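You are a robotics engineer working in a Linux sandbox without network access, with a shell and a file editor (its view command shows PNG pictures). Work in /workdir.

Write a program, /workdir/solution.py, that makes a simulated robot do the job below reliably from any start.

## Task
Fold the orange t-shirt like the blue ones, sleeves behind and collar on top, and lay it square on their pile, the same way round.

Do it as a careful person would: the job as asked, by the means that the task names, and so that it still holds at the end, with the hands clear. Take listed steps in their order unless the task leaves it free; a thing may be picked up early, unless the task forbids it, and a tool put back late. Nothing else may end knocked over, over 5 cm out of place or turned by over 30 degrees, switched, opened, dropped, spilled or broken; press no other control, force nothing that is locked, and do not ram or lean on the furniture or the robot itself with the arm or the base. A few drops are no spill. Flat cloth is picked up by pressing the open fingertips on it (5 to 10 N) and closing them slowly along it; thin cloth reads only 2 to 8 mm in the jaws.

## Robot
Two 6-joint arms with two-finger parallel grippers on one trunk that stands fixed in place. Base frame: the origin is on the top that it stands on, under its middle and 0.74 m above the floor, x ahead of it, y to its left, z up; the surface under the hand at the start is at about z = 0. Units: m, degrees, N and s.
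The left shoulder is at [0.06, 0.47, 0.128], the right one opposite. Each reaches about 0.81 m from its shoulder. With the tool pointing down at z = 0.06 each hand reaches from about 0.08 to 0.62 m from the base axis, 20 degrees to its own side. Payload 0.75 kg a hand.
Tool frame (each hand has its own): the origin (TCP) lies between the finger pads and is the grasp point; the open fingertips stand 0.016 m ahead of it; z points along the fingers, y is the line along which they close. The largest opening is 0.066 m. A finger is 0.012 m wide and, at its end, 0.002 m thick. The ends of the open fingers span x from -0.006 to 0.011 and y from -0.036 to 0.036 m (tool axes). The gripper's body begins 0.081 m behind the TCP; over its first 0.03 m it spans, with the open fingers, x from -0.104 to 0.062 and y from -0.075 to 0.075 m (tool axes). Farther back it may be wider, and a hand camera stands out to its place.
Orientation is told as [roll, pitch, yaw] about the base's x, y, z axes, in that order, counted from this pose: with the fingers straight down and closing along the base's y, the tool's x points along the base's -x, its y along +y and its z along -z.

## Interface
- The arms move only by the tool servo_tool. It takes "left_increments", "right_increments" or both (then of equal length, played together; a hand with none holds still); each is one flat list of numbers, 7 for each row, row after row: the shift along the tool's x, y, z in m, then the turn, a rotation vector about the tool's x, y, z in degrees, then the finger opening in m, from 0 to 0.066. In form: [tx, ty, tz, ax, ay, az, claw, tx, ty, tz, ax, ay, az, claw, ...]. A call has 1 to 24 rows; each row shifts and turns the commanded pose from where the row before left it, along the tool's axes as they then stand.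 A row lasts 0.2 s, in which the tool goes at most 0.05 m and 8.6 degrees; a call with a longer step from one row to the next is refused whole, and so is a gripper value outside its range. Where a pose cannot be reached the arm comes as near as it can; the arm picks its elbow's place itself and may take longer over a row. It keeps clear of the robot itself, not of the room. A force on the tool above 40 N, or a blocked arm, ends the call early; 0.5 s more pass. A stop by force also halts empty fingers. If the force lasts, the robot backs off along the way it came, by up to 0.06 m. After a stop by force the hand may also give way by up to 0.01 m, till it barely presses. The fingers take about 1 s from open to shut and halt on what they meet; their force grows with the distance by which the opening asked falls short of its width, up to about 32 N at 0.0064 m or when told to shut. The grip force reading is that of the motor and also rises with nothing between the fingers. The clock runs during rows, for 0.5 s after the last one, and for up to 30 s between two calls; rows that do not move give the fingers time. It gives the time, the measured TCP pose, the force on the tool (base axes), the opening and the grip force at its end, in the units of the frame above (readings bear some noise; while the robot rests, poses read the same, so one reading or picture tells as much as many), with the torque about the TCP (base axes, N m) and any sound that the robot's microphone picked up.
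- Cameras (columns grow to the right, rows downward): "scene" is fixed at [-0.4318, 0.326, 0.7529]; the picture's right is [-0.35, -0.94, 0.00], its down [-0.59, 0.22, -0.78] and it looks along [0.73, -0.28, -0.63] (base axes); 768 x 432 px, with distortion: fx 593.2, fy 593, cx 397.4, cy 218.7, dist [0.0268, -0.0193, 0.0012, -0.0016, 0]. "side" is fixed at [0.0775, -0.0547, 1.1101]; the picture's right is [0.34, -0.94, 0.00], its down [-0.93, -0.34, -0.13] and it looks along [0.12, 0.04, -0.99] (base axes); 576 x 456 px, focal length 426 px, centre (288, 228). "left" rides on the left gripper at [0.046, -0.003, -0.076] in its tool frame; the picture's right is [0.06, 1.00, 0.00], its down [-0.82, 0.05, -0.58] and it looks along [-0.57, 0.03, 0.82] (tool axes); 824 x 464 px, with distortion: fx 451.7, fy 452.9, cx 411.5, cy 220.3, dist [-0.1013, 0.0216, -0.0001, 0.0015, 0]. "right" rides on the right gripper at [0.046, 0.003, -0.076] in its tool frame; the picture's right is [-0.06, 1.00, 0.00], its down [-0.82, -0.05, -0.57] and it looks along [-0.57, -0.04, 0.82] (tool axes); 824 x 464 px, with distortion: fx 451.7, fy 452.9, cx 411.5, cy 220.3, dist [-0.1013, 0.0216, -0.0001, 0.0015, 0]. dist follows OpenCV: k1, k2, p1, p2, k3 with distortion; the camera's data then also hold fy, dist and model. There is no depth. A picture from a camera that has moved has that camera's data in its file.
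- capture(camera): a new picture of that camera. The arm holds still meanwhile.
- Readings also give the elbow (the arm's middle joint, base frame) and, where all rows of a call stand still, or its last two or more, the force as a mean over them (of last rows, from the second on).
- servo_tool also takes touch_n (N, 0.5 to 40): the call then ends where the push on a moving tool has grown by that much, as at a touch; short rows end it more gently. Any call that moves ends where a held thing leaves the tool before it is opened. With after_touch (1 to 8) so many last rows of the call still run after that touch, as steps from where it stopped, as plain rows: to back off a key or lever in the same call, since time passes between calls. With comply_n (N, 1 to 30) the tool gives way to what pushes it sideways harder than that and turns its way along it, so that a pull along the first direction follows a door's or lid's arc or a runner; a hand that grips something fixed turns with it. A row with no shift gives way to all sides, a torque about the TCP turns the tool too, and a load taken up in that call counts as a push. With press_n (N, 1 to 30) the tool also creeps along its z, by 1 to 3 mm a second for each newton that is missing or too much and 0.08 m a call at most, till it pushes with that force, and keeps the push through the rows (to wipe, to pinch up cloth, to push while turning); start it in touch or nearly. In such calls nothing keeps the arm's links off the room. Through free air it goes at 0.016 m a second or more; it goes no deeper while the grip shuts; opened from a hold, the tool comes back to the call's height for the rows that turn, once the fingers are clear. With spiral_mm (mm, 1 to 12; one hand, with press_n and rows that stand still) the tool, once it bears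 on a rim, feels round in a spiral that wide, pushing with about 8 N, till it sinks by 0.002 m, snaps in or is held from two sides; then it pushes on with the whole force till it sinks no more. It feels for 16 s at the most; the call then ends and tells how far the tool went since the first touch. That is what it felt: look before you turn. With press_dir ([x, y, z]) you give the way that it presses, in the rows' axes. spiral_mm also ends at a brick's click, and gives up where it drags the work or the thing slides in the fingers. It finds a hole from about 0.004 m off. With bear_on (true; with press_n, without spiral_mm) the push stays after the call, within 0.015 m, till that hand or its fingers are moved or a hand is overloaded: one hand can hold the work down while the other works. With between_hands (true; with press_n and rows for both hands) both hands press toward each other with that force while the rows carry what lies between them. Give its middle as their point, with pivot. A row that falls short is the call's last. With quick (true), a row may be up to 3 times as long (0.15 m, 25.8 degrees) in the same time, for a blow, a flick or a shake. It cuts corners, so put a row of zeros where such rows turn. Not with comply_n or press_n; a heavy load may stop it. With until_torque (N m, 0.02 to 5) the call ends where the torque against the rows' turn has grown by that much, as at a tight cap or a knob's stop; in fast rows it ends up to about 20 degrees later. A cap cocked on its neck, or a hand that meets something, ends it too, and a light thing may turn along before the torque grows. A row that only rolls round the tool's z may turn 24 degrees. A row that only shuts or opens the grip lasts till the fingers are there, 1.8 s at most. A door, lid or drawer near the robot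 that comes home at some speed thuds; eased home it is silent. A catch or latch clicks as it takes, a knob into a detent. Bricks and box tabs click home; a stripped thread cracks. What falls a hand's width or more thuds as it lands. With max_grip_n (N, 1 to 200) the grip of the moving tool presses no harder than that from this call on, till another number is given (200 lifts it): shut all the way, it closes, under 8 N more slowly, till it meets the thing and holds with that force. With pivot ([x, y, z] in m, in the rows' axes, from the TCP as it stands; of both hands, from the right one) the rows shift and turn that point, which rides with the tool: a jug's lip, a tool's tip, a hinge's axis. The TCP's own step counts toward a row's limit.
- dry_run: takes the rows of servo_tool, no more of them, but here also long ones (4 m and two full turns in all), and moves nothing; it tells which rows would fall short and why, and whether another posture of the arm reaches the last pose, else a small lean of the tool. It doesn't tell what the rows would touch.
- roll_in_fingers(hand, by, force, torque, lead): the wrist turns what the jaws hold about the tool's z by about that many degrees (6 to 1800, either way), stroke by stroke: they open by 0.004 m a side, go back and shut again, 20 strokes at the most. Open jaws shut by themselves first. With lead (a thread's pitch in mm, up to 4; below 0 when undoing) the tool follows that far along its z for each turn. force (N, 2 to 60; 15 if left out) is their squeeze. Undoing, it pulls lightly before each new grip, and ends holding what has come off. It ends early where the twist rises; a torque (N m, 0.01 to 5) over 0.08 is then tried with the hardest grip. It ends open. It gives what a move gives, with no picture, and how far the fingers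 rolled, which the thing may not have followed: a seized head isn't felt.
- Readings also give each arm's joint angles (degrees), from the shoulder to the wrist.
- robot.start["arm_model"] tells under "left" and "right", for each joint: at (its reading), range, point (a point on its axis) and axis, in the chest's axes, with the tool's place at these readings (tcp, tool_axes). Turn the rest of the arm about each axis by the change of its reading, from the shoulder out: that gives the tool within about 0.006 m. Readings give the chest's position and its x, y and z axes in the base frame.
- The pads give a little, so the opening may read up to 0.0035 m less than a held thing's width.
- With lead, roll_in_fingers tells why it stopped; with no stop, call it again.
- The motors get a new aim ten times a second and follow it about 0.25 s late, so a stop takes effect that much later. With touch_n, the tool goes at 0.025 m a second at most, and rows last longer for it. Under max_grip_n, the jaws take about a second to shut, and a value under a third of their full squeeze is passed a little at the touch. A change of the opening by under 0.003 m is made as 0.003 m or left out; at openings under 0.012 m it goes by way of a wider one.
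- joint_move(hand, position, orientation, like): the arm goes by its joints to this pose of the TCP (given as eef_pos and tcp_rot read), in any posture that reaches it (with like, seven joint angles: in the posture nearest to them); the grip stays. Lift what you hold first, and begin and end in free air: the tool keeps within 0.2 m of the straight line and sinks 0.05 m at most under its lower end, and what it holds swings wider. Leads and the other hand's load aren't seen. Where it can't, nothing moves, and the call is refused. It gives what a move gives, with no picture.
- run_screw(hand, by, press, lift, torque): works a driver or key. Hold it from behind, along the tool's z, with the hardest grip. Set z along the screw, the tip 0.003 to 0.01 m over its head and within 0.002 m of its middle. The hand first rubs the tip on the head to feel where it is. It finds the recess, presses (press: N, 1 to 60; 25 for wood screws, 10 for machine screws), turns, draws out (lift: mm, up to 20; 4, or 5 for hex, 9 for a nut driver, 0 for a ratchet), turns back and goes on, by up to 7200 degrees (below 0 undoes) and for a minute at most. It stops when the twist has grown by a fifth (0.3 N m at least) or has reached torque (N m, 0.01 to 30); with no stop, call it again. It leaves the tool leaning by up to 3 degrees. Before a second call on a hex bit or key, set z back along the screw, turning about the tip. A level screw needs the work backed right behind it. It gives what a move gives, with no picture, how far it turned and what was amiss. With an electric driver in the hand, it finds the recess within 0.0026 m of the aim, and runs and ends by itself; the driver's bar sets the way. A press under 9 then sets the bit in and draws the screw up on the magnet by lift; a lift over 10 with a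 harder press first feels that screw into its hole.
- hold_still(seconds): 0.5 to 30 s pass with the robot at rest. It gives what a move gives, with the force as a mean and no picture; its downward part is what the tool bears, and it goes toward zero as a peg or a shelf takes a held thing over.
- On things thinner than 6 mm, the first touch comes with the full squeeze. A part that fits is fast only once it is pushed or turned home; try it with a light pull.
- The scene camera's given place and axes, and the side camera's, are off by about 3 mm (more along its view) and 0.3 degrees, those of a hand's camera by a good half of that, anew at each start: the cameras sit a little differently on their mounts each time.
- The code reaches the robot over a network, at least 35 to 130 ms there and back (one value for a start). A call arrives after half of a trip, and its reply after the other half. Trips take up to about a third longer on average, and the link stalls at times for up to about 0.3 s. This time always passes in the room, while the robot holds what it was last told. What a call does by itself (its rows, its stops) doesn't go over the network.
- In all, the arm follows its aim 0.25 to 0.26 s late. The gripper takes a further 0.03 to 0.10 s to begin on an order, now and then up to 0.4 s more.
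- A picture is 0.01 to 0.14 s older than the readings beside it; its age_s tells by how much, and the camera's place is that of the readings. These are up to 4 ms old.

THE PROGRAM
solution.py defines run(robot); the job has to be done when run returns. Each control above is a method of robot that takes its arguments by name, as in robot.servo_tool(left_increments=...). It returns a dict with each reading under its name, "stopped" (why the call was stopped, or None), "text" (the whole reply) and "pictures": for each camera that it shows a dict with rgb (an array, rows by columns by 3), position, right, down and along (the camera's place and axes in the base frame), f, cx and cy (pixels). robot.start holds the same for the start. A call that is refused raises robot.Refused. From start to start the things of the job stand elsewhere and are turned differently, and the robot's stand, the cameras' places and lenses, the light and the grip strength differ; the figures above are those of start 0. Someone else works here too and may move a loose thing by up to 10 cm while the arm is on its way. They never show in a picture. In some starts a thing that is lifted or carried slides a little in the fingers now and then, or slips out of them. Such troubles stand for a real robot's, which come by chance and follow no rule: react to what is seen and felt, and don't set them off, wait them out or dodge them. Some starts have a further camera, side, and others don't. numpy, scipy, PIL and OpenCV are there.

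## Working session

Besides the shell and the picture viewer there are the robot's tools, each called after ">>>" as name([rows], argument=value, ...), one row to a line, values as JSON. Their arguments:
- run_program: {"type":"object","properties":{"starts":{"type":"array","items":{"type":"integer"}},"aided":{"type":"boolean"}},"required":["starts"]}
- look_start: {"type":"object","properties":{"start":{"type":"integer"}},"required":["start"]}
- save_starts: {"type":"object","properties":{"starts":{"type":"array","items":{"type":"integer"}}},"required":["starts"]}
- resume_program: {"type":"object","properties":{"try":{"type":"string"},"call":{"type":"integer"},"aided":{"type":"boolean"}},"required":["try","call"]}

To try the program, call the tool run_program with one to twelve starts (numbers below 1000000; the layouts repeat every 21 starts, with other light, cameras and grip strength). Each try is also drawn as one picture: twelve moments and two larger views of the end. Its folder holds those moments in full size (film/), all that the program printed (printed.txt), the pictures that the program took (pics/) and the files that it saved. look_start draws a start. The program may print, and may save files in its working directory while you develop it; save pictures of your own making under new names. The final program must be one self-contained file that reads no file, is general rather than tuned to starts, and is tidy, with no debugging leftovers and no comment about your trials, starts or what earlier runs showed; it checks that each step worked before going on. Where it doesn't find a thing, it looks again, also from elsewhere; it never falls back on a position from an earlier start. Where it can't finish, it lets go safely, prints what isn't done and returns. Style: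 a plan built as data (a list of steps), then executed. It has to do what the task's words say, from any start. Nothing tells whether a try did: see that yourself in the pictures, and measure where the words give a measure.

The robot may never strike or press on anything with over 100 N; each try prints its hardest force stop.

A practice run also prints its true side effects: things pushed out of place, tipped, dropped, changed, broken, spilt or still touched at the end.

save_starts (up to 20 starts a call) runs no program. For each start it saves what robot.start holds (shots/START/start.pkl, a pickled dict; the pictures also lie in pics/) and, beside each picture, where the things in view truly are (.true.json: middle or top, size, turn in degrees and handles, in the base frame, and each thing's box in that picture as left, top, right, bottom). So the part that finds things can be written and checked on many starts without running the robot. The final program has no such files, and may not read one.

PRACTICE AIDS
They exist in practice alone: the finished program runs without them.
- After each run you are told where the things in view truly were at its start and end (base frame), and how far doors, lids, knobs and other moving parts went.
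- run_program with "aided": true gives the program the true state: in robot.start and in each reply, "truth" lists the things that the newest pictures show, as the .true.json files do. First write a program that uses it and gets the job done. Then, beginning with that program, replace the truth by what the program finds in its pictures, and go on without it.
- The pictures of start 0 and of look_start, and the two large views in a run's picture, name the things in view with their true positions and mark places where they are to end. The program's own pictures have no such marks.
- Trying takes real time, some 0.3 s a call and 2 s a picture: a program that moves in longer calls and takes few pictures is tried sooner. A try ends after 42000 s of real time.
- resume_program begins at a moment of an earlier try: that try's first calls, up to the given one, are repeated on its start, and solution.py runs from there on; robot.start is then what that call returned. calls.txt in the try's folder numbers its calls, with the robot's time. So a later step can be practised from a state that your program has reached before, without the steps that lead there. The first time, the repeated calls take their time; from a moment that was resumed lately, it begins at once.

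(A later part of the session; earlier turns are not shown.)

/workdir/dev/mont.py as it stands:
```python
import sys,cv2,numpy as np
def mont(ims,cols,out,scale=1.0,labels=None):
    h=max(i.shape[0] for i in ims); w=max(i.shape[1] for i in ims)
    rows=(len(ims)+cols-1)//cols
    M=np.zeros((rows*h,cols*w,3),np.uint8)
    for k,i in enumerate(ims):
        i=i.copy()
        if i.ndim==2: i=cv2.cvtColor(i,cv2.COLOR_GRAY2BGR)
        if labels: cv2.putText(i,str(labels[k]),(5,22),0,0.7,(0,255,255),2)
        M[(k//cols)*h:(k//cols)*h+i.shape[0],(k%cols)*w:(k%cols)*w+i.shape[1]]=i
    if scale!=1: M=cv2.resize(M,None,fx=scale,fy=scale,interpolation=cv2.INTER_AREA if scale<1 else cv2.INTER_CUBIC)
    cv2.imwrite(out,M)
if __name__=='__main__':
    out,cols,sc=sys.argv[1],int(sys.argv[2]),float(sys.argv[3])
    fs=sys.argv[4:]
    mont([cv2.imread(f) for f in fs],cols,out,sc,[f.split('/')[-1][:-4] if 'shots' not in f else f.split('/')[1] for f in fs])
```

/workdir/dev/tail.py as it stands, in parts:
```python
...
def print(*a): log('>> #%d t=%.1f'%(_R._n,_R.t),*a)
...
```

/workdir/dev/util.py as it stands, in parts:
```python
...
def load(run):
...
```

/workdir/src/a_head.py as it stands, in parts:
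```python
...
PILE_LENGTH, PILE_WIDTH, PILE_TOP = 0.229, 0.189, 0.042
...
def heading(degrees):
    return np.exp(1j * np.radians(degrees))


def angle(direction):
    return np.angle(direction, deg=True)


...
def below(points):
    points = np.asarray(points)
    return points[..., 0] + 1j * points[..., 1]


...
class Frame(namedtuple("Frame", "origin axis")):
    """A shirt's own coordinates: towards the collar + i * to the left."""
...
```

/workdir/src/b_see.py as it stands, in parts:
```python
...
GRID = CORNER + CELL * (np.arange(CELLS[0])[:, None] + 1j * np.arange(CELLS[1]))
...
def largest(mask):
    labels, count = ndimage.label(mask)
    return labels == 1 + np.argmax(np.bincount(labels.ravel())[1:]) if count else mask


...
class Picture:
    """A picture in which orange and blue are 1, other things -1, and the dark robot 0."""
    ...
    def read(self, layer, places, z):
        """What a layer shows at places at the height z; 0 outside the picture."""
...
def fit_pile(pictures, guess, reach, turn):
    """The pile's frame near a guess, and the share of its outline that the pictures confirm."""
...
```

```bash
cd /workdir; for s in 1 4 14 16 17 15 12 8 5 20 3 11; do echo "== $s"; grep -h 'pile\|survey\|!!\|TROUB\|stop' runs/036_start$s/log.txt | cut -c1-260; done; cut -c1-170 runs/036_start11/log.txt; cat runs/036_start1/calls.txt | head -14
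```

```text
== 1
    pile (0.077-0.229j) 15.3 True err (4-2j) 0.3
    surveyed (0.104-0.238j) 12.4 ([0.073, -0.228, 0.031], 15.0)
== 4
    pile (0.097-0.219j) -16.5 True err (-1-3j) 0.5
    surveyed (0.106-0.209j) -17.0 ([0.099, -0.216, 0.031], -17.0)
  !! #28 servo_tool: the right wrist leant on something, up to 7 N
  !! #29 servo_tool: the right wrist leant on something, up to 5 N
== 14
    pile (0.145-0.207j) 28.5 True err (-7-2j) 1.5
    surveyed (0.138-0.219j) 30.4 ([0.151, -0.202, 0.031], 27.0)
== 16
    pile (0.151-0.222j) 31.7 True err (-4-7j) 0.7
    surveyed (0.138-0.237j) 35.1 ([0.151, -0.214, 0.031], 31.0)
== 17
    pile (0.105-0.204j) 8.6 True err (-3+1j) 0.6
    surveyed (0.115-0.211j) 8.8 ([0.108, -0.205, 0.031], 8.0)
== 15
    pile (0.154-0.24j) 4.6 True err (-11-3j) 0.6
    surveyed (0.18-0.234j) 5.5 ([0.165, -0.236, 0.031], 4.0)
== 12
    pile (0.069-0.228j) -21.2 True err (-1-3j) -0.2
    surveyed (0.087-0.218j) -23.2 ([0.071, -0.226, 0.031], -21.0)
  !! #22 servo_tool: right hand out of reach, approached as far as the arm can: row 7 (row 7: the arm would meet the robot's body; short by 0.006 m and 1.0 degrees)
TROUBLE a place was out of reach
    stop #22 t=30.2 left [ 0.16  -0.169  0.051] [ 29. -34.  56.] err [ 0.  0. 13.] F [9.0, -23.1, -2.3] op 0.0 23.2
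    stop #22 t=30.2 right [ 0.01  -0.114  0.067] [ -22.  -13. -127.] err [0. 0. 7.] F [2.1, -8.9, -0.7] op 0.0 22.6
== 8
    pile (0.197-0.221j) 28.2 True err (-4-3j) 0.2
    surveyed (0.229-0.276j) -13.7 ([0.199, -0.216, 0.031], 28.0)
== 5
    pile (0.24-0.262j) -0.4 True err 3j -0.4
    surveyed (0.248-0.276j) -0.9 ([0.24, -0.265, 0.031], 0.0)
== 20
    pile (0.217-0.235j) 9.0 True err (-3+12j) 0.0
    surveyed (0.203-0.263j) 11.6 ([0.222, -0.246, 0.031], 9.0)
== 3
    pile (0.229-0.242j) -14.4 True err (-6+8j) -0.4
    surveyed (0.237-0.258j) -12.3 ([0.233, -0.251, 0.031], -14.0)
== 11
    pile (0.253-0.219j) -27.7 True err (-4+6j) -2.7
    surveyed (0.259-0.242j) -26.0 ([0.254, -0.226, 0.031], -25.0)
#5 t=3.6 real=4 look top 0.071 open 0.2
    pile (0.253-0.219j) -27.7 True err (-4+6j) -2.7
    view (0.253-0.219j) (np.float64(0.46),)
    view (0.253-0.219j) (np.float64(0.27),)
    surveyed (0.259-0.242j) -26.0 ([0.254, -0.226, 0.031], -25.0)
    hold #14 t=20.5 left [ 0.389 -0.179  0.36 ] [78. -7. 34.] err [ 3. -1. -2.] F [-8.6, 14.8, -4.4] op 0.0 24.7
    hold #14 t=20.5 right [ 0.233 -0.099  0.357] [  4. -22. -93.] err [-1.  7. -5.] F [1.9, 10.7, 6.0] op 0.0 23.8
#15 t=20.5 real=18 hang top 0.071 open 0.2
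  way (0.015+0.04j) [-25.      0.319   0.      0.   ]
    hold #16 t=22.1 left [ 0.359 -0.231  0.324] [86. -8. 37.] err [ 1. -1.  3.] F [-1.2, 1.1, 3.7] op 0.0 24.5
    hold #16 t=22.1 right [ 0.21  -0.164  0.323] [ -3. -22. -93.] err [ 1.  4. -2.] F [3.1, 11.0, 8.6] op 0.0 24.3
#17 t=22.1 real=19 hang top 0.071 open 0.2
  way (0.015-0.027j) [-12.975   0.219   0.      0.   ]
    hold #18 t=24.6 left [ 0.337 -0.275  0.216] [93. -9. 52.] err [ 2. -1. -6.] F [-0.3, -3.3, -0.9] op 0.0 24.2
    hold #18 t=24.6 right [ 0.174 -0.244  0.226] [  3. -22. -79.] err [-1.  1.  1.] F [2.1, 7.4, 3.6] op 0.0 24.2
#19 t=24.6 real=22 hang top 0.071 open 0.2
  way -0.015j [-21.588   0.102 -15.      0.   ]
    hold #20 t=26.8 left [ 0.322 -0.268  0.107] [ 76. -18.  44.] err [-2.  2.  2.] F [-5.0, 8.2, 5.0] op 0.0 23.9
    hold #20 t=26.8 right [ 0.169 -0.221  0.107] [ -2. -22. -92.] err [-1. -5. -0.] F [0.0, -7.6, -1.8] op 0.0 24.2
#21 t=26.8 real=24 hang top 0.071 open 0.2
  way (-0.015+0.092j) [-29.438   0.062 -45.    -10.   ]
    hold #22 t=28.7 left [ 0.349 -0.176  0.067] [ 59. -42.  35.] err [-1.  0.  3.] F [1.5, -2.2, 4.2] op 0.0 23.8
    hold #22 t=28.7 right [ 0.205 -0.107  0.069] [ -15.  -20. -102.] err [-1. -4.  1.] F [-2.9, -10.5, -0.8] op 0.0 24.3
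#23 t=28.7 real=26 hang top 0.071 open 0.2
1 1.4 s servo_tool
2 2.2 s joint_move
3 2.9 s joint_move
4 3.0 s capture
5 3.0 s capture
6 7.4 s servo_tool
7 7.4 s capture
8 9.2 s servo_tool
9 9.2 s capture
10 13.1 s servo_tool
11 13.4 s dry_run
12 13.4 s dry_run
13 16.3 s servo_tool
14 20.0 s servo_tool
```

```bash
cd /workdir; cat > dev/t9.py <<'E'
import sys,glob; sys.path.insert(0,'/workdir/dev')
from util import load,mont,ortho
import pickle
exec(open('src/a_head.py').read()+open('src/b_see.py').read())
ims=[];lab=[]
for k in (1,4,14,16,17,15,12,8,5,20,3,11):
    L=load('runs/036_start%d'%k); t=[d for n,name,kw,d in L if name=='mark'][0]['pile_now']; T=Frame(below(t['centre']),heading(t['yaw']+90)); row='%2d'%k
    for n,name,kw,d in L:
        if name=='capture' and n<14:
            c=kw['camera']; pic=d['pictures'][c]; p=Picture(pic); b=GRID[largest(p.read(p.blue,GRID,PILE_TOP)>.5)]
            if len(b)>500:
                F,q=fit_pile([p],Frame(b.mean(),1),.06,50); e=(F.origin-T.origin)*1000; row+=' | %-5s %4.0f %4.0f %5.1f q%.2f'%(c,e.real,e.imag,angle(F.axis/T.axis),q)
            else: row+=' | %-26s'%c
            if k in(1,8,20) : ims.append(cv2.resize(pic['rgb'][...,::-1],(412,232))); lab.append('%d %s'%(k,c))
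    print(row)
mont(ims,4,'view/a.png',1,lab)
E
python3 dev/t9.py
```

```text
 1 | side     4   -1   0.5 q0.75 | scene  -12   16  -1.9 q0.46 | right   21  -27  -3.3 q0.41 | right   26  -19  -1.4 q0.38
 4 | side    -1   -3   0.2 q0.89 | scene  -14   12   0.8 q0.48 | left   -16  -41   0.9 q0.44 | right    6   11  -0.3 q0.45 | right    8    9  -0.5 q0.41
14 | side    -6   -5   1.1 q0.83 | scene  -14    3   2.6 q0.51 | left    -1  -12   2.6 q0.55 | right   36  -12   1.3 q0.47 | right   14  -14   6.1 q0.46
16 | side     0   -9   0.6 q0.84 | scene   -8    5  -0.4 q0.53 | right   16   -9   3.5 q0.44 | right    3  -15   4.7 q0.43
17 | side    -3    0   0.8 q0.78 | scene   -7   12  -0.8 q0.47 | right  -13    4   1.7 q0.47 | right   -4   -1   0.2 q0.44
15 | side   -11   -3   0.6 q0.83 | scene  -11    0   0.7 q0.45 | right   35   -0  -0.6 q0.46 | right   26    1   2.6 q0.41
12 | side    -3   -2   0.1 q0.86 | scene  -19   16  -1.2 q0.44 | right   30    5  -3.0 q0.42 | right   23    6  -1.7 q0.40
 8 | side    -2   -5   0.6 q0.83 | scene   -2   21  -0.8 q0.52 | left   -12    9   0.4 q0.44 | right   39  -44   1.4 q0.45 | right   36  -51 -84.6 q0.51
 5 | side     0    2  -0.6 q0.88 | scene    0   10  -6.9 q0.53 | right  -11    9  -1.0 q0.46 | right   -2   -0  -0.9 q0.38
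20 | side    -4   11  -0.4 q0.64 | scene   -8   -4   1.1 q0.50 | right    9   -9   1.6 q0.46 | right   16   -9   2.3 q0.36
 3 | side    -4    9   0.6 q0.67 | scene                      | right    8   -3  -2.0 q0.52 | right    6   -7   3.4 q0.43
11 | side    -5   10  -1.2 q0.62 | scene    2   21  -2.0 q0.43 | right  -15    7  -0.4 q0.44 | right   -7   -5  -2.3 q0.43
```

View /workdir/view/a.png

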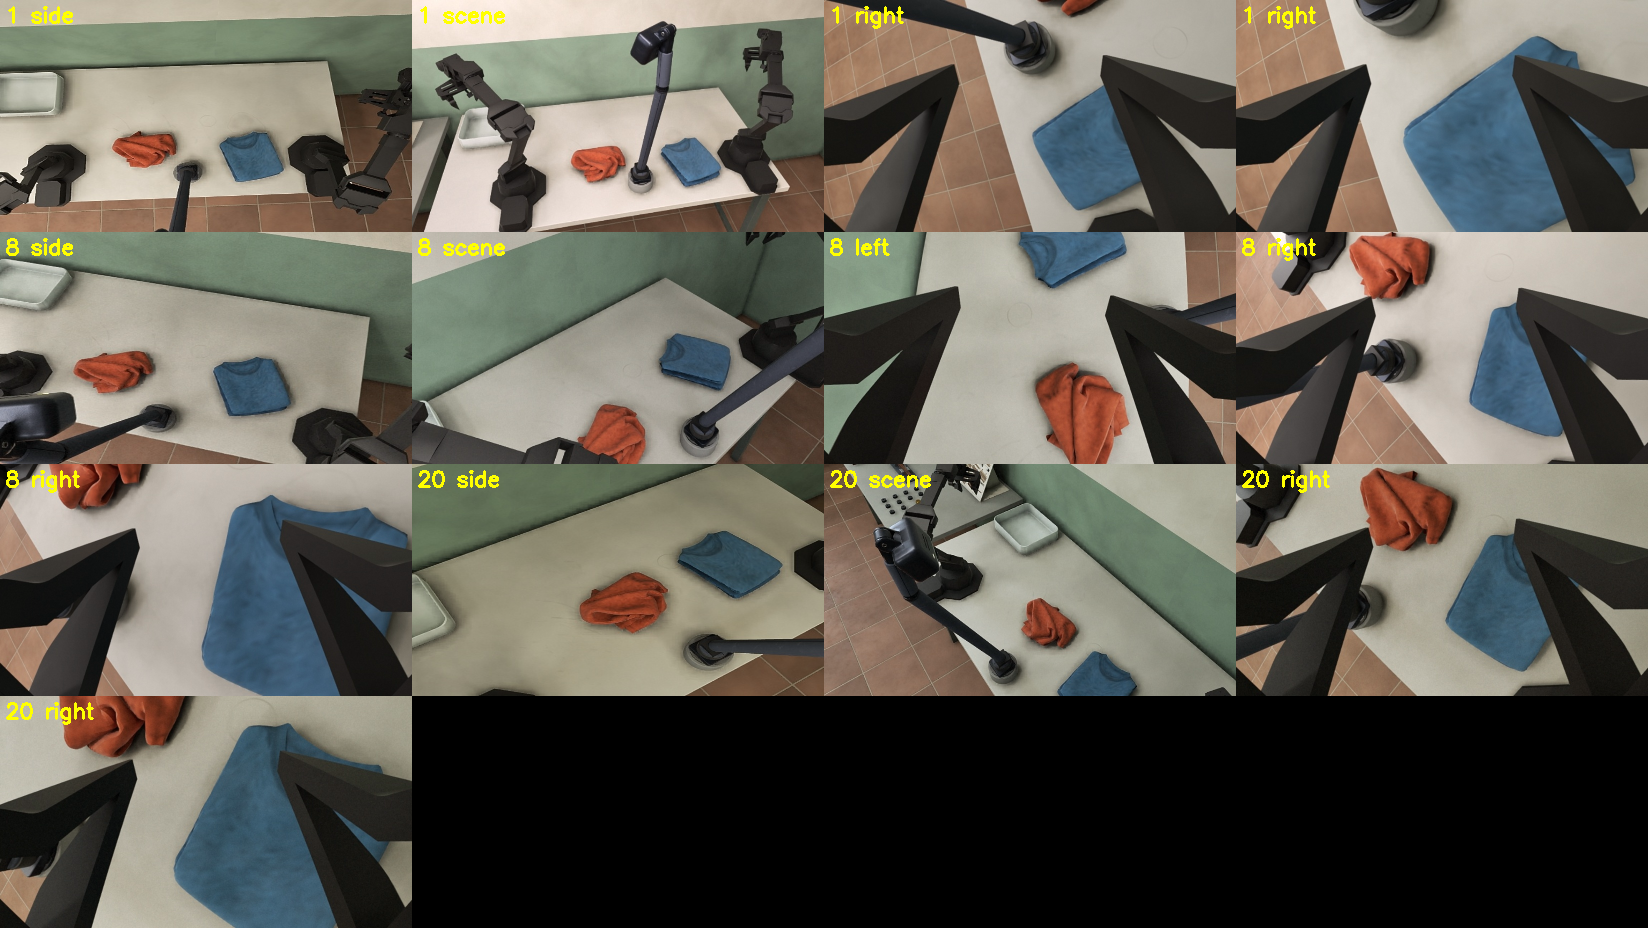

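```bash
cd /workdir; ls; ls src dev; wc -l src/*; cat src/a_head.py; cat dev/build.py
```

```text
__pycache__
dev
pics
runs
shots
solution.py
src
start0
view
dev:
build.py
e10.py
e11.py
e14.py
e15.py
e16.py
e18.py
e20.py
e22.py
e23.py
e24.py
e29.py
e30.py
e8.py
e9.py
fake.py
fake2.py
film.py
lib0.py
lib1.py
lib2.py
lib3.py
lib4.py
lib5.py
lib6.py
logwrap.py
mont.py
piles.py
sheet.py
strip.py
t1.py
t2.py
t3.py
t4.py
t5.py
t6.py
t7.py
t8.py
t9.py
tail.py
util.py
zoom.py
zt.py

src:
a_head.py
b_see.py
c_arms.py
d_job.py
  130 src/a_head.py
  194 src/b_see.py
  362 src/c_arms.py
  361 src/d_job.py
 1047 total
"""Fold the orange t-shirt and lay it on the pile of blue ones.

The heap is drawn out long and opened by its ends until the neck shows.  The
shirt is then spread face up by its shoulders, hung over its middle line and laid
down with the hem behind, and at last laid on the pile in a sideways zigzag that
turns both sleeves under.  A look from above comes before every step, and the
step is chosen by what it shows.

Units are metres and degrees; places on the table are complex numbers x + iy.
"""
from collections import namedtuple

import cv2
import numpy as np
from scipy import ndimage
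from scipy.optimize import minimize
from scipy.spatial.distance import cdist
from scipy.spatial.transform import Rotation

HANDS = ("left", "right")
SHOULDER = {"left": 0.06 + 0.47j, "right": 0.06 - 0.47j}
SHOULDER_Z, UPPER_ARM, FOREARM, WRIST_TO_TIP = 0.128, 0.306, 0.3, 0.216
TCP_TO_TIP = np.array([0.0025, 0.0, 0.016])
CAMERA_TO_TIP = np.array([-0.0435, 0.0, 0.092])
TOOL_DOWN = Rotation.from_euler("y", 180, degrees=True)
WIDE_OPEN, EMPTY = 0.066, 0.0009    # finger openings
SAG = 0.02          # how far a hand sinks for each metre that it reaches out
SPIN_LIMIT = 160
FAR_LIMIT = 0.57    # the hands' bodies stay short of this x
WORK_MIDDLE = 0.31 + 0.15j

# The shirt, as lengths towards the collar + i * lengths to the left of the neck's middle.
HALF_WIDTH = 0.147
PRINT = -0.145 + 0.005j
NECK = np.array([-0.032 - 0.098j, -0.052j, -0.010 - 0.028j, -0.013, -0.010 + 0.028j,
                 0.052j, -0.032 + 0.098j])
SLEEVE = np.array([0.052j, -0.05 + 0.135j, -0.125 + 0.228j, -0.2 + 0.165j, -0.19 + 0.145j])

# A folded shirt, from its middle.
PILE_LENGTH, PILE_WIDTH, PILE_TOP = 0.229, 0.189, 0.042
PILE_SIDE = np.array([0.102, 0.105 + 0.028j, 0.1145 + 0.052j, 0.092 + 0.0945j,
                      -0.108 + 0.0945j, -0.1145 + 0.088j])
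PILE_OUTLINE = np.r_[PILE_SIDE, PILE_SIDE[::-1].conj()]


class Trouble(Exception):
    """A step did not go as it should."""


# ---------------------------------------------------------------- plane geometry

def heading(degrees):
    return np.exp(1j * np.radians(degrees))


def angle(direction):
    return np.angle(direction, deg=True)


def unit(direction):
    return direction / (abs(direction) + 1e-12)


def wrap(degrees):
    return (degrees + 180) % 360 - 180


def raised(places, z):
    """Places on the table as points at the height z."""
    places = np.asarray(places)
    return np.stack([places.real, places.imag, np.broadcast_to(z, places.shape)], -1)


def below(points):
    points = np.asarray(points)
    return points[..., 0] + 1j * points[..., 1]


def spaced(line, step):
    """Points at even steps along a polyline."""
    run = np.r_[0, np.cumsum(abs(np.diff(line)))]
    return np.interp(np.arange(0, run[-1], step), run, line)


class Frame(namedtuple("Frame", "origin axis")):
    """A shirt's own coordinates: towards the collar + i * to the left."""

    def __call__(self, own):
        return self.origin + self.axis * own

    def own(self, places):
        return (places - self.origin) / self.axis


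def span(own, along=None, across=None):
    """Least and greatest coordinate of the points on a line across or along the shirt."""
    if across is None:
        line = own.imag[abs(own.real - along) < 0.003]
    else:
        line = own.real[abs(own.imag - across) < 0.003]
    return np.array([line.min(), line.max()]) if len(line) else np.zeros(2)




# ---------------------------------------------------------------- places and ways of the fold

HANG_PLACE = {"left": 0.17 + 0.31j, "right": 0.25 + 0.14j}
TRAIL_END = 0.495 - 0.05j
PILE_SEARCH = (0.2 - 0.2j, 0.35 - 0.3j, 0.35 - 0.05j)
FOLD_PLACE = Frame(0.228 + 0.088j, heading(45))    # the crease of the halved shirt
HALF_LINE = 0.086    # from the print's middle down to the crease
FOLD_LINE = 0.095    # from the shirt's middle line out to the side folds

# The hands' way over the pile: towards the collar, the left and the right hand to the left
# of the pile's middle, height over the pile, and the left and the right hand's roll.
SHORT_DRAG = np.array([[0.03, 0.04, 0.04, 0.277, 0, 0],
                       [0.03, -0.05, -0.05, 0.232, 0, 0],
                       [0.03, -0.06, -0.07, 0.177, 0, 0],
                       [0.025, -0.06, -0.07, 0.097, 0, 0],
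                       [0.015, -0.02, -0.02, 0.06, -15, 0],
                       [0, 0.05, 0.05, 0.035, -35, -5],
                       [0, 0.085, 0.098, 0.02, -45, -10]])
LONG_DRAG = np.array([[0.03, 0.04, 0.04, 0.247, 0, 0],
                      [0.03, -0.08, -0.08, 0.197, 0, 0],
                      [0.03, -0.165, -0.165, 0.137, 0, 0],
                      [0.025, -0.115, -0.115, 0.157, 0, 0],
                      [0.015, -0.04, -0.04, 0.127, 0, 0],
                      [0, 0.06, 0.06, 0.065, -35, -5],
                      [0, 0.085, 0.098, 0.02, -45, -10]])
"""build.py [tail ...] : solution.py from src, with optional dev tails"""
import sys
s=''.join(open('/workdir/src/'+f).read() for f in('a_head.py','b_see.py','c_arms.py','d_job.py'))
for t in sys.argv[1:]: s+='\n\n'+open('/workdir/dev/'+t+'.py').read()
open('/workdir/solution.py','w').write(s)
```

```bash
cd /workdir; cat src/b_see.py
```

```text
# ---------------------------------------------------------------- pictures

CELL, CORNER, CELLS = 0.002, -0.11 - 0.5j, (370, 560)
GRID = CORNER + CELL * (np.arange(CELLS[0])[:, None] + 1j * np.arange(CELLS[1]))
OUTLINE_STEP = 0.004


def on_grid(layer, places):
    """A layer of the table's grid, read at any places."""
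    cell = (np.asarray(places) - CORNER) / CELL
    return ndimage.map_coordinates(layer, [cell.real, cell.imag], order=1, output=float)


def grown(mask, distance):
    if not mask.any():
        return mask
    return ndimage.distance_transform_edt(~mask) <= distance / CELL


def largest(mask):
    labels, count = ndimage.label(mask)
    return labels == 1 + np.argmax(np.bincount(labels.ravel())[1:]) if count else mask


def unseen(layer):
    """The hidden parts of a layer; shadows along an edge are too thin to count."""
    return grown(~grown(abs(layer) > 0.5, 0.01), 0.016)


def filled(layer, other):
    """A layer with its unseen parts taken from another."""
    return np.where(unseen(layer) & (abs(other) > abs(layer)), other, layer)


class Picture:
    """A picture in which orange and blue are 1, other things -1, and the dark robot 0."""

    def __init__(self, data):
        self.data = data
        self.position = np.array(data["position"], float)
        self.axes = np.array([data["right"], data["down"], data["along"]], float)
        rgb = cv2.GaussianBlur(data["rgb"].astype(np.float32), (0, 0), 0.6)
        light = rgb.sum(-1)
        warmth = (1.5 * rgb[..., 0] - 0.5 * light) / (light + 30)
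        grey, coloured = abs(warmth) < 0.06, (warmth > 0.2) | (warmth < -0.12)
        table = max(np.percentile(light[grey], 85) if grey.any() else 0,
                    1.7 * np.median(light[coloured]) if coloured.any() else 0)
        bright = light > 0.52 * table
        if (grey & bright).any():
            warmth -= np.median(warmth[grey & bright])
        orange = (warmth > 0.15) & (light > 0.15 * table)
        blue = (warmth < -0.095) & (light > 0.1 * table)
        self.orange = np.where(orange, 1, -1.0 * (bright | blue)).astype(np.float32)
        self.blue = np.where(blue, 1, -1.0 * bright).astype(np.float32) * ~orange

    def read(self, layer, places, z):
        """What a layer shows at places at the height z; 0 outside the picture."""
        x, y, depth = np.moveaxis((raised(places, z) - self.position) @ self.axes.T, -1, 0)
        x, y = x / np.maximum(depth, 1e-3), y / np.maximum(depth, 1e-3)
        r = x * x + y * y
        k1, k2, p1, p2, k3 = self.data.get("dist", (0,) * 5)
        gain = 1 + k1 * r + k2 * r ** 2 + k3 * r ** 3
        column = (x * gain + 2 * p1 * x * y + p2 * (r + 2 * x * x)) * self.data["f"]
        row = (y * gain + p1 * (r + 2 * y * y) + 2 * p2 * x * y) * self.data.get("fy", self.data["f"])
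        pixel = [row + self.data["cy"], column + self.data["cx"]]
        return ndimage.map_coordinates(layer, pixel, order=1) * (r < 2)

    def align(self, reference, z):
        """Turn a hand's camera, whose aim reads some degrees off, to agree with a map of the shirt."""
        seen = self.read(self.orange, GRID, z)
        shirt = largest(seen > 0.5)
        rim = grown(shirt, 0.012) & grown(seen < -0.5, 0.012) & (abs(seen) > 0.5)
        if rim.sum() < 300:
            return
        rays, sign = raised(GRID[rim][::4], z) - self.position, np.sign(seen[rim][::4])

        def misfit(turn, layer):
            turned = Rotation.from_rotvec(turn, degrees=True).apply(rays)
            hits = below(self.position + turned * (z - self.position[2]) / turned[:, 2:])
            return 0.0005 * np.dot(turn, turn) - np.mean(sign * on_grid(layer, hits))

        coarse, fine = (ndimage.gaussian_filter(reference, blur) for blur in (3, 1.2))
        turns = np.mgrid[-6:7, -6:7, -4:5:4].reshape(3, -1).T
        turn = min(turns, key=lambda turn: misfit(turn, coarse))
        turn = minimize(misfit, turn, (fine,), "Nelder-Mead",
                        options={"initial_simplex": turn + np.eye(4, 3), "xatol": 0.05}).x
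        self.axes = Rotation.from_rotvec(turn, degrees=True).apply(self.axes)

    def shift_of(self, reference, place, z):
        """How far the shirt lies from its map around a place, and how well the two then agree."""
        reach, play = 35, 15

        def patch(size):
            steps = CELL * np.arange(-size, size + 1)
            return place + steps[:, None] + 1j * steps

        seen = self.read(self.orange, patch(reach), z) * np.exp(-abs(patch(reach) - place) ** 2 / 0.05 ** 2)
        known = on_grid(reference, patch(reach + play))
        score = cv2.matchTemplate(known.astype(np.float32), seen.astype(np.float32), cv2.TM_CCORR)
        shifts = place - patch(play)
        best = np.argmax(score - 1.2e5 * abs(shifts) ** 2)
        return shifts.flat[best], score.flat[best] / (abs(seen).sum() + 1)


class Shirt:
    """The orange shirt as seen from above."""

    def __init__(self, seen):
        self.seen = seen
        orange = largest(ndimage.binary_closing(seen > 0))
        self.mask = ndimage.binary_fill_holes(orange)
        self.places = GRID[self.mask]
        if len(self.places) * CELL ** 2 < 0.008:
            raise Trouble("the orange shirt is not in sight")
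        self.white = GRID[ndimage.binary_opening(self.mask & ~orange & (seen < -0.5), iterations=2)]
        self.print = self.white.mean() if 0.0025 < len(self.white) * CELL ** 2 < 0.006 else None
        smooth = ndimage.gaussian_filter(self.mask.astype(float), 1) > 0.5
        contours = cv2.findContours(smooth.astype(np.uint8), cv2.RETR_EXTERNAL, cv2.CHAIN_APPROX_NONE)[0]
        columns, rows = max(contours, key=len)[:, 0].T
        line = ndimage.gaussian_filter1d(GRID[rows, columns], 1.5, mode="wrap")
        if (line.conj() * np.roll(line, -1)).imag.sum() < 0:
            line = line[::-1]
        self.outline = spaced(np.r_[line, line[0]], OUTLINE_STEP)

    def inside(self, place, depth=0.02):
        """The place that far in from a point of the outline."""
        near = self.places[abs(self.places - place) < 0.04]
        return place + depth * unit(near.mean() - place)

    def misfit(self, shape):
        """For each point of the outline, how far the stretch from there on is from a shape."""
        shape = spaced(shape, OUTLINE_STEP)
        shape = shape - shape.mean()
        count = len(self.outline)
        stretch = self.outline[(np.arange(count)[:, None] + np.arange(len(shape))) % count]
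        stretch = stretch - stretch.mean(1, keepdims=True)
        turn = unit(stretch @ shape.conj())
        return np.sqrt(np.mean(abs(stretch - turn[:, None] * shape) ** 2, 1))

    def neck(self, expected=None):
        """The outline, begun at the neck's middle, or None where no neck with a sleeve shows in it."""
        def steps(line):
            return round(abs(np.diff(line)).sum() / OUTLINE_STEP)

        neck = np.roll(self.misfit(NECK), steps(NECK[:4]))
        left = np.roll(self.misfit(SLEEVE), -steps(NECK[3:6]))
        right = np.roll(self.misfit(SLEEVE[::-1].conj()), steps(NECK[3:6]) + steps(SLEEVE))
        sleeve = ndimage.minimum_filter1d(np.minimum(left, right), 9, mode="wrap")
        unlike = neck + 0.3 * sleeve
        if expected is not None:
            unlike -= 0.003 * (abs(self.outline - expected) < 0.06)
        return np.roll(self.outline, -np.argmin(unlike)) if unlike.min() < 0.0075 else None


def fit_pile(pictures, guess, reach, turn):
    """The pile's frame near a guess, and the share of its outline that the pictures confirm."""
    own = spaced(np.r_[PILE_OUTLINE, PILE_OUTLINE[0]], 0.008)
    outward = -1j * unit(np.roll(own, -1) - np.roll(own, 1))

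    def edges(pose, blur):
        frame = Frame(pose[0] + 1j * pose[1], heading(300 * pose[2]))
        places, normals = frame(own), frame.axis * outward
        found = []
        for picture in pictures:
            facing = ((below(picture.position) - places) / normals).real > 0
            z = np.where(facing, 0.006, PILE_TOP - 0.004)
            depths = blur * np.array([[-1.5], [-0.9], [-0.3], [0.3], [0.9], [1.5]])
            blue = picture.read(picture.blue, places + depths * normals, z)
            found.append((blue[:3].mean(0) - blue[3:].mean(0)) / 2)
        return frame, np.array(found)

    def misfit(pose, blur):
        return -edges(pose, blur)[1].mean()

    steps, turns = np.arange(-reach, reach + 1e-6, 0.015), np.arange(-turn, turn + 1, 10)
    poses = [(guess.origin.real + x, guess.origin.imag + y, (angle(guess.axis) + t) / 300)
             for x in steps for y in steps for t in turns]
    pose = np.array(min(poses, key=lambda pose: misfit(pose, 0.015)))
    for blur in (0.012, 0.005):
        pose = minimize(misfit, pose, (blur,), "Nelder-Mead",
                        options={"initial_simplex": pose + blur * np.eye(4, 3), "xatol": 3e-4}).x
    frame, found = edges(pose, 0.008)
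    return frame, np.mean(found.max(0) > 0.4)




def find_pile(picture):
    """The frame of the blue pile in a picture, or None."""
    blue = GRID[largest(picture.read(picture.blue, GRID, PILE_TOP) > 0.5)]
    if len(blue) * CELL ** 2 < 0.01:
        return None
    frame, confirmed = fit_pile([picture], Frame(blue.mean(), 1), 0.06, 50)
    return frame if confirmed > 0.33 else None
```

```bash
cd /workdir; cat src/c_arms.py
```

```text
# ---------------------------------------------------------------- arm geometry
# A pose is the fingertips' x, y and z; the hand's outward tilt, lean and spin, counted
# from straight down in the plane of its arm; and the opening.

def pose_at(place, z, tilt=0, spin=0, opening=0):
    return np.array([place.real, place.imag, z, tilt, 0, spin, opening], float)


def shifted(pose, by):
    return pose + np.r_[by, 0, 0, 0, 0]


def opened(pose, opening):
    return np.r_[pose[:6], opening]


def turning(axis, degrees):
    return Rotation.from_rotvec(np.asarray(degrees)[..., None] * axis, degrees=True)


def upright(yaw, pitch=0):
    """Tool axes with level fingertips, pitched so that the fingers point towards the yaw."""
    return turning([0, 0, 1], yaw) * turning([0, -1, 0], pitch) * TOOL_DOWN


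def bearing(hand, points):
    return angle(below(points) - SHOULDER[hand])


def tool_axes(hand, poses):
    own = Rotation.from_euler("YXZ", poses[..., 3:6] * [-1, 1, 1], degrees=True)
    return turning([0, 0, 1], bearing(hand, poses)) * own * TOOL_DOWN


def posed(hand, tips, axes, opening=0):
    own = turning([0, 0, 1], -bearing(hand, tips)) * axes * TOOL_DOWN
    angles = own.as_euler("YXZ", degrees=True) * [-1, 1, 1]
    return np.concatenate([tips, angles, np.full_like(tips[..., :1], opening)], -1)


def sag(hand, points):
    return SAG * abs(below(points) - SHOULDER[hand])[..., None] * [0, 0, 1]


def motor_aim(hand, poses):
    """The TCP's place and axes that bring the fingertips to these poses."""
    axes = tool_axes(hand, poses)
    return poses[..., :3] - axes.apply(TCP_TO_TIP) + sag(hand, poses), axes


def strain(hand, poses):
    """How far the wrist is from the shoulder, and how far it is bent."""
    tilt, lean = np.radians(poses[..., 3]), np.radians(poses[..., 4])
    out = abs(below(poses) - SHOULDER[hand]) - WRIST_TO_TIP * np.sin(tilt) * np.cos(lean)
    out = np.hypot(out, WRIST_TO_TIP * np.sin(lean))
    up = (poses[..., :3] + sag(hand, poses))[..., 2] - SHOULDER_Z + WRIST_TO_TIP * np.cos(tilt) * np.cos(lean)
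    distance = np.hypot(out, up)
    cosine = (FOREARM ** 2 + distance ** 2 - UPPER_ARM ** 2) / (2 * FOREARM * distance)
    return distance, 90 + np.degrees(np.arctan2(up, out) - np.arccos(cosine.clip(-1, 1)) - tilt)


def in_reach(hand, poses):
    """The poses, tilted outward as far as the arm needs and drawn in where it is too short."""
    more = np.arange(0, 125, 0.5)
    options = poses[:, None] + more[:, None] * [0, 0, 0, 1, 0, 0, 0]
    distance, bend = strain(hand, options)
    excess = np.maximum(500 * (distance - 0.59), bend - 120).clip(0)
    best = np.arange(len(poses)), np.argmin(excess + 1e-5 * more, 1)
    poses = options[best]
    poses[:, :3] -= raised(heading(bearing(hand, poses)) * (distance[best] - 0.598).clip(0), 0)
    return poses


def hull(hand, pose):
    """Points on the outside of a gripper."""
    finger = pose[6] / 2 + 0.004
    slices = [(0, -0.009, 0.009, finger), (-0.025, -0.01, 0.01, finger + 0.008),
              (-0.05, -0.015, 0.015, finger + 0.018), (-0.097, -0.106, 0.06, 0.06),
              (-0.13, -0.106, 0.07, 0.06), (-0.21, -0.045, 0.045, 0.045)]
    points = [(x, y, z) for z, back, front, side in slices
              for x in np.linspace(back, front, 5) for y in (-side, 0, side)]
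    return pose[:3] + tool_axes(hand, pose).apply(points)


# A pinch: the ridge is the way that the pinched fold runs; with a pitch, the fingers lean towards it.
# The hand must be able to spin on by `spin` afterwards.
Grip = namedtuple("Grip", "place ridge opening pitch spin z", defaults=(0.036, None, 0, 0))


def grip_poses(hand, grip, pile):
    """The poses in which a hand can make a pinch, best first."""
    turn, pitch = (a.ravel() for a in np.meshgrid(np.arange(-180, 180, 15), np.arange(-30, 51, 6)))
    if grip.pitch is None:
        cost = (wrap(2 * turn) / 60) ** 2 + (pitch / 20) ** 2
    else:
        cost = (turn / 10) ** 2 + (pitch / 10) ** 2
        pitch = pitch + grip.pitch
    tips = np.tile(raised(grip.place, grip.z), (len(turn), 1))
    poses = posed(hand, tips, upright(angle(grip.ridge) + turn, pitch), grip.opening)
    distance, bend = strain(hand, poses + [0, 0, 0.025, 0, 0, 0, 0])
    cost += (np.maximum(abs(poses[:, 5]), abs(poses[:, 5] + grip.spin)) / 135) ** 6 + (poses[:, 5] / 200) ** 2
    fit = (distance < 0.589) & (bend < 118) & (abs(poses[:, 5]) < SPIN_LIMIT) & (pitch > -36) & (pitch < 52)
    for pose in poses[fit][np.argsort(cost[fit])]:
        points = hull(hand, pose)
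        own = pile.own(below(points[points[:, 2] < PILE_TOP + 0.005]))
        on_pile = (abs(own.real) < PILE_LENGTH / 2 + 0.004) & (abs(own.imag) < PILE_WIDTH / 2 + 0.004)
        if points[:, 0].max() < FAR_LIMIT and not on_pile.any():
            yield pose


PARK = {"left": pose_at(0.253 + 0.623j, 0.285, 20, 0, WIDE_OPEN),
        "right": pose_at(0.273 - 0.552j, 0.285, 20, 0, WIDE_OPEN)}


# ---------------------------------------------------------------- moving

class Arms:
    """The two arms: where they were sent, and what they last reported."""

    def __init__(self, robot):
        self.robot, self.reading = robot, robot.start
        self.sent, self.astray = {}, set()
        self.take_stock(HANDS)

    def measured(self, hand):
        axes = Rotation.from_euler("xyz", self.reading[f"{hand}_tcp_rot"], degrees=True) * TOOL_DOWN
        tip = self.reading[f"{hand}_eef_pos"] + axes.apply(TCP_TO_TIP)
        return posed(hand, tip, axes, min(self.reading[f"{hand}_opening"], WIDE_OPEN))

    def take_stock(self, hands):
        """After a stop the arms go on from where they are."""
        for hand in hands:
            pose = self.measured(hand)
            self.sent[hand] = opened(shifted(pose, -sag(hand, pose)), self.sent.get(hand, pose)[6])
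            self.astray.add(hand)

    def holds(self, hand):
        return self.sent[hand][6] == 0 and self.reading[f"{hand}_opening"] > EMPTY

    def is_parked(self, hand):
        return np.allclose(self.sent[hand], PARK[hand], atol=1e-3)

    def picture(self, camera):
        return Picture(self.robot.capture(camera=camera)["pictures"][camera])

    def track(self, ways, step, turn):
        """Poses for the hands together through their waypoints, at most a step and a turn apart."""
        count = max(len(way) for way in ways.values())
        at = np.linspace(0, count, max(120, 12 * count) + 1)
        dense, effort = {}, np.full(len(at) - 1, 1e-6)
        for hand, way in ways.items():
            corners = np.array([self.sent[hand], *way])
            poses = np.stack([np.interp(at, range(len(corners)), part) for part in corners.T], 1)
            poses[1:] = in_reach(hand, poses[1:])
            axes = tool_axes(hand, poses)
            effort = np.max([effort, np.linalg.norm(np.diff(poses[:, :3], axis=0), axis=1) / step,
                             np.degrees((axes[:-1].inv() * axes[1:]).magnitude()) / turn], 0)
            dense[hand] = poses
        effort = np.r_[0, np.cumsum(effort)]
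        shares = np.ones(int(np.ceil(effort[-1])))
        if len(shares) > 2:
            shares = np.r_[0.5, shares[1:], 0.5]
        at = effort[-1] * np.cumsum(shares) / shares.sum()
        return {hand: np.stack([np.interp(at, effort, part) for part in poses.T], 1)
                for hand, poses in dense.items()}

    def rows(self, tracks, longest):
        """The tracks as servo rows, split where a row would be too long."""
        steps = {}
        for hand, poses in tracks.items():
            places, axes = motor_aim(hand, np.array([self.sent[hand], *poses]))
            back = axes[:-1].inv()
            steps[hand] = np.c_[back.apply(np.diff(places, axis=0)), (back * axes[1:]).as_rotvec(degrees=True),
                                np.array(poses)[:, 6].clip(0, WIDE_OPEN)]
        sizes = [np.linalg.norm(step[:, i:i + 3], axis=1) / limit
                 for step in steps.values() for i, limit in ((0, 0.0499), (3, 8.59))]
        parts = np.ceil(np.max(sizes, 0) / longest).clip(1).astype(int)
        return {f"{hand}_increments": np.array([
            np.r_[turning(row[3:6], -k / n).apply(row[:3] / n), row[3:6] / n, row[6]]
            for row, n in zip(step, parts) for k in range(n)]) for hand, step in steps.items()}

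    def play(self, tracks, quick=False):
        rows = self.rows(tracks, 3 if quick else 1)
        self.sent.update({hand: poses[-1] for hand, poses in tracks.items()})
        for first in range(0, len(next(iter(rows.values()))), 24):
            call = {name: part[first:first + 24].ravel().tolist() for name, part in rows.items()}
            self.reading = self.robot.servo_tool(**call, quick=quick)
            if self.reading["stopped"] or "out of reach" in self.reading["text"]:
                self.take_stock(tracks)
                raise Trouble(self.reading["stopped"] or "a place was out of reach")

    def move(self, ways, step=0.046, rest=0, quick=False):
        tracks = self.track(ways, 0.09, 18) if quick else self.track(ways, step, 8.2)
        self.play({hand: [*poses] + [poses[-1]] * rest for hand, poses in tracks.items()}, quick)

    def nudge(self, shifts):
        self.play({hand: [shifted(self.sent[hand], by)] for hand, by in shifts.items()})

    def set_fingers(self, hands, opening):
        self.play({hand: [opened(self.sent[hand], opening)] for hand in hands})

    def can_move(self, ways):
        rows = self.rows(self.track(ways, 0.08, 20), 10)
        call = {name: part[:24].ravel().tolist() for name, part in rows.items()}
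        return "every row is in reach" in self.robot.dry_run(**call)["text"]

    def park(self, hands=HANDS):
        """Take empty hands out of the way and out of the cameras' view."""
        ways = {}
        for hand in hands:
            if not self.is_parked(hand):
                ways[hand] = [shifted((self.sent[hand] + PARK[hand]) / 2, [0.02, 0, 0.03]), PARK[hand]]
        if ways:
            self.move(ways, quick=True)
        for hand in sorted(self.astray & set(hands)):
            place, axes = motor_aim(hand, PARK[hand])
            self.reading = self.robot.joint_move(
                hand=hand, position=place.tolist(), like=[0, 0, 0, 90, 0, 90, 0],
                orientation=(axes * TOOL_DOWN).as_euler("xyz", degrees=True).tolist())
            if self.reading["stopped"]:
                self.take_stock([hand])
                raise Trouble(self.reading["stopped"])
            self.astray.remove(hand)

    def view(self, place, height=0.52):
        """A picture from above a place, by the camera of the nearer hand."""
        hand, other = sorted(HANDS, key=lambda hand: abs(place - SHOULDER[hand]))
        out = place - SHOULDER[hand]
        reach = np.clip(abs(out), 0.3, 0.45)
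        tilt = 44 + np.degrees(np.arctan2(abs(out) - reach, height))
        pose = pose_at(SHOULDER[hand] + reach * unit(out), height, tilt, SPIN_LIMIT, WIDE_OPEN)
        self.park([other])
        self.move({hand: [shifted(pose, tool_axes(hand, pose).apply(CAMERA_TO_TIP))]}, rest=2, quick=True)
        return self.picture(hand)

    def approach(self, grips, pile):
        """Ways to just above the pinches that keep clear of the robot and of each other, or None."""
        ways, taken = {}, np.array([[9.0, 9, 9]])
        for hand, grip in grips.items():
            refused = []
            for pose in grip_poses(hand, grip, pile):
                points = hull(hand, pose)
                crowded = grip.pitch is None and cdist(points, taken).min() < 0.03
                if crowded or any(abs(pose - other).max() < 20 for other in refused):
                    continue
                ways[hand] = [shifted(pose, [0, 0, z]) for z in (0.13, 0.03, 0)]
                if self.can_move(ways):
                    taken = points
                    break
                refused.append(ways.pop(hand)[-1])
                if len(refused) > 7:
                    break
            if hand not in ways:
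                return None
        return ways

    def pinch(self, shirt, choices, pile):
        """Pinch the cloth in the first of the chosen ways that the arms can take, and lift it a little."""
        for grips in choices:
            ways = self.approach(grips, pile)
            if ways:
                break
        else:
            raise Trouble("the place to pinch is out of reach")
        self.move({hand: way[:1] for hand, way in ways.items()}, quick=True)
        self.move({hand: way[1:2] for hand, way in ways.items()}, step=0.04, rest=1)
        self.aim(shirt, grips)
        self.press(grips)
        self.set_fingers(grips, 0)
        self.nudge({hand: [0, 0, self.measured(hand)[2] + 0.015 - self.sent[hand][2]] for hand in grips})
        self.check_hold(grips)
        return grips

    def aim(self, shirt, grips):
        """Bring the fingertips over their places on the cloth, as the hands' own cameras see it."""
        aims = {}
        for hand, grip in grips.items():
            shift, agreement = self.picture(hand).shift_of(shirt.seen, grip.place, grip.z + 0.005)
            if agreement < 0.55:
                raise Trouble("the shirt no longer lies as it was seen")
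            aims[hand] = grip.place + shift
        for _ in range(3):
            errors = {hand: aim - below(self.measured(hand)) for hand, aim in aims.items()}
            if max(map(abs, errors.values())) < 0.003:
                break
            self.nudge({hand: raised(error, -0.004) for hand, error in errors.items()})

    def press(self, grips, force=10):
        """Lower the open fingertips until they press on the cloth."""
        self.move({hand: [shifted(self.sent[hand], [0, 0, grip.z - 0.002 - self.measured(hand)[2]])]
                   for hand, grip in grips.items()}, step=0.015)
        for _ in range(6):
            shifts = {}
            for hand in grips:
                missing = force - self.reading[f"{hand}_wrist_force"][2]
                give = abs(below(self.sent[hand]) - SHOULDER[hand]) ** 2 / 280
                if missing > 2.5:
                    shifts[hand] = [0, 0, -np.clip(missing * give + 0.001, 0.003, 0.012)]
            if not shifts:
                break
            self.nudge(shifts)

    def check_hold(self, hands):
        for hand in hands:
            if not self.holds(hand):
                raise Trouble(f"the {hand} hand holds no cloth")

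    def release(self, hands, opening=0.025):
        """Open the fingers a little and draw them out of the cloth."""
        self.set_fingers(hands, opening)
        ways = {}
        for hand in hands:
            back = tool_axes(hand, self.sent[hand]).apply([0, 0, -0.04])
            ways[hand] = [shifted(self.sent[hand], back + [0, 0, 0.06])]
        self.move(ways, step=0.035)


def line_direction(line):
    """The direction of a line from the right hand to the left one; 90 when they are side by side."""
    return wrap(angle(line) - 90) + 90


class Hold:
    """Both hands on one line of the cloth, which runs from the right hand to the left one.

    A waypoint is the line's middle, its direction and its height, and may end with how far
    the left and the right hand roll about the line.  A new length is reached at the next waypoint.
    """

    def __init__(self, arms, grips):
        self.arms = arms
        left, right = (arms.measured(hand) for hand in HANDS)
        self.middle, line = below(left + right) / 2, below(left - right)
        self.direction, self.length = line_direction(line), abs(line)
        self.state = np.array([self.length, self.middle, self.direction, (left[2] + right[2]) / 2, 0, 0])
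        self.axes, self.trims = {}, {hand: np.zeros(3) for hand in HANDS}
        for hand, grip in grips.items():
            closing = below(tool_axes(hand, arms.sent[hand]).apply([0, 1, 0]))
            self.axes[hand] = upright(angle(closing) - 90 - self.direction, grip.pitch or 0)

    def go(self, *waypoints, step=0.046, rest=0):
        corners = np.array([self.state] + [(self.length, *waypoint, 0, 0)[:6] for waypoint in waypoints])
        at = np.arange(1, 4 * len(waypoints) + 1) / 4
        parts = np.array([np.interp(at, range(len(corners)), part) for part in corners.T])
        middle, (length, _, direction, z, *rolls) = parts[1], parts.real
        ways = {}
        for hand, side, roll in zip(HANDS, (0.5, -0.5), rolls):
            tips = raised(middle + side * length * heading(direction), z) + self.trims[hand]
            axes = turning([0, 0, 1], direction) * turning([1, 0, 0], roll) * self.axes[hand]
            poses = posed(hand, tips, axes)
            spins = np.unwrap(np.r_[self.arms.sent[hand][5], poses[:, 5]], period=360)
            poses[:, 5] = spins[1:].clip(-SPIN_LIMIT, SPIN_LIMIT)
            ways[hand] = poses
        self.state = corners[-1]
        self.arms.move(ways, step, rest)
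        self.arms.check_hold(HANDS)

    def trim(self):
        """From here on, make up for how far the hands have come to rest off their places."""
        self.trims = {hand: (self.arms.sent[hand] - self.arms.measured(hand))[:3] for hand in HANDS}
```

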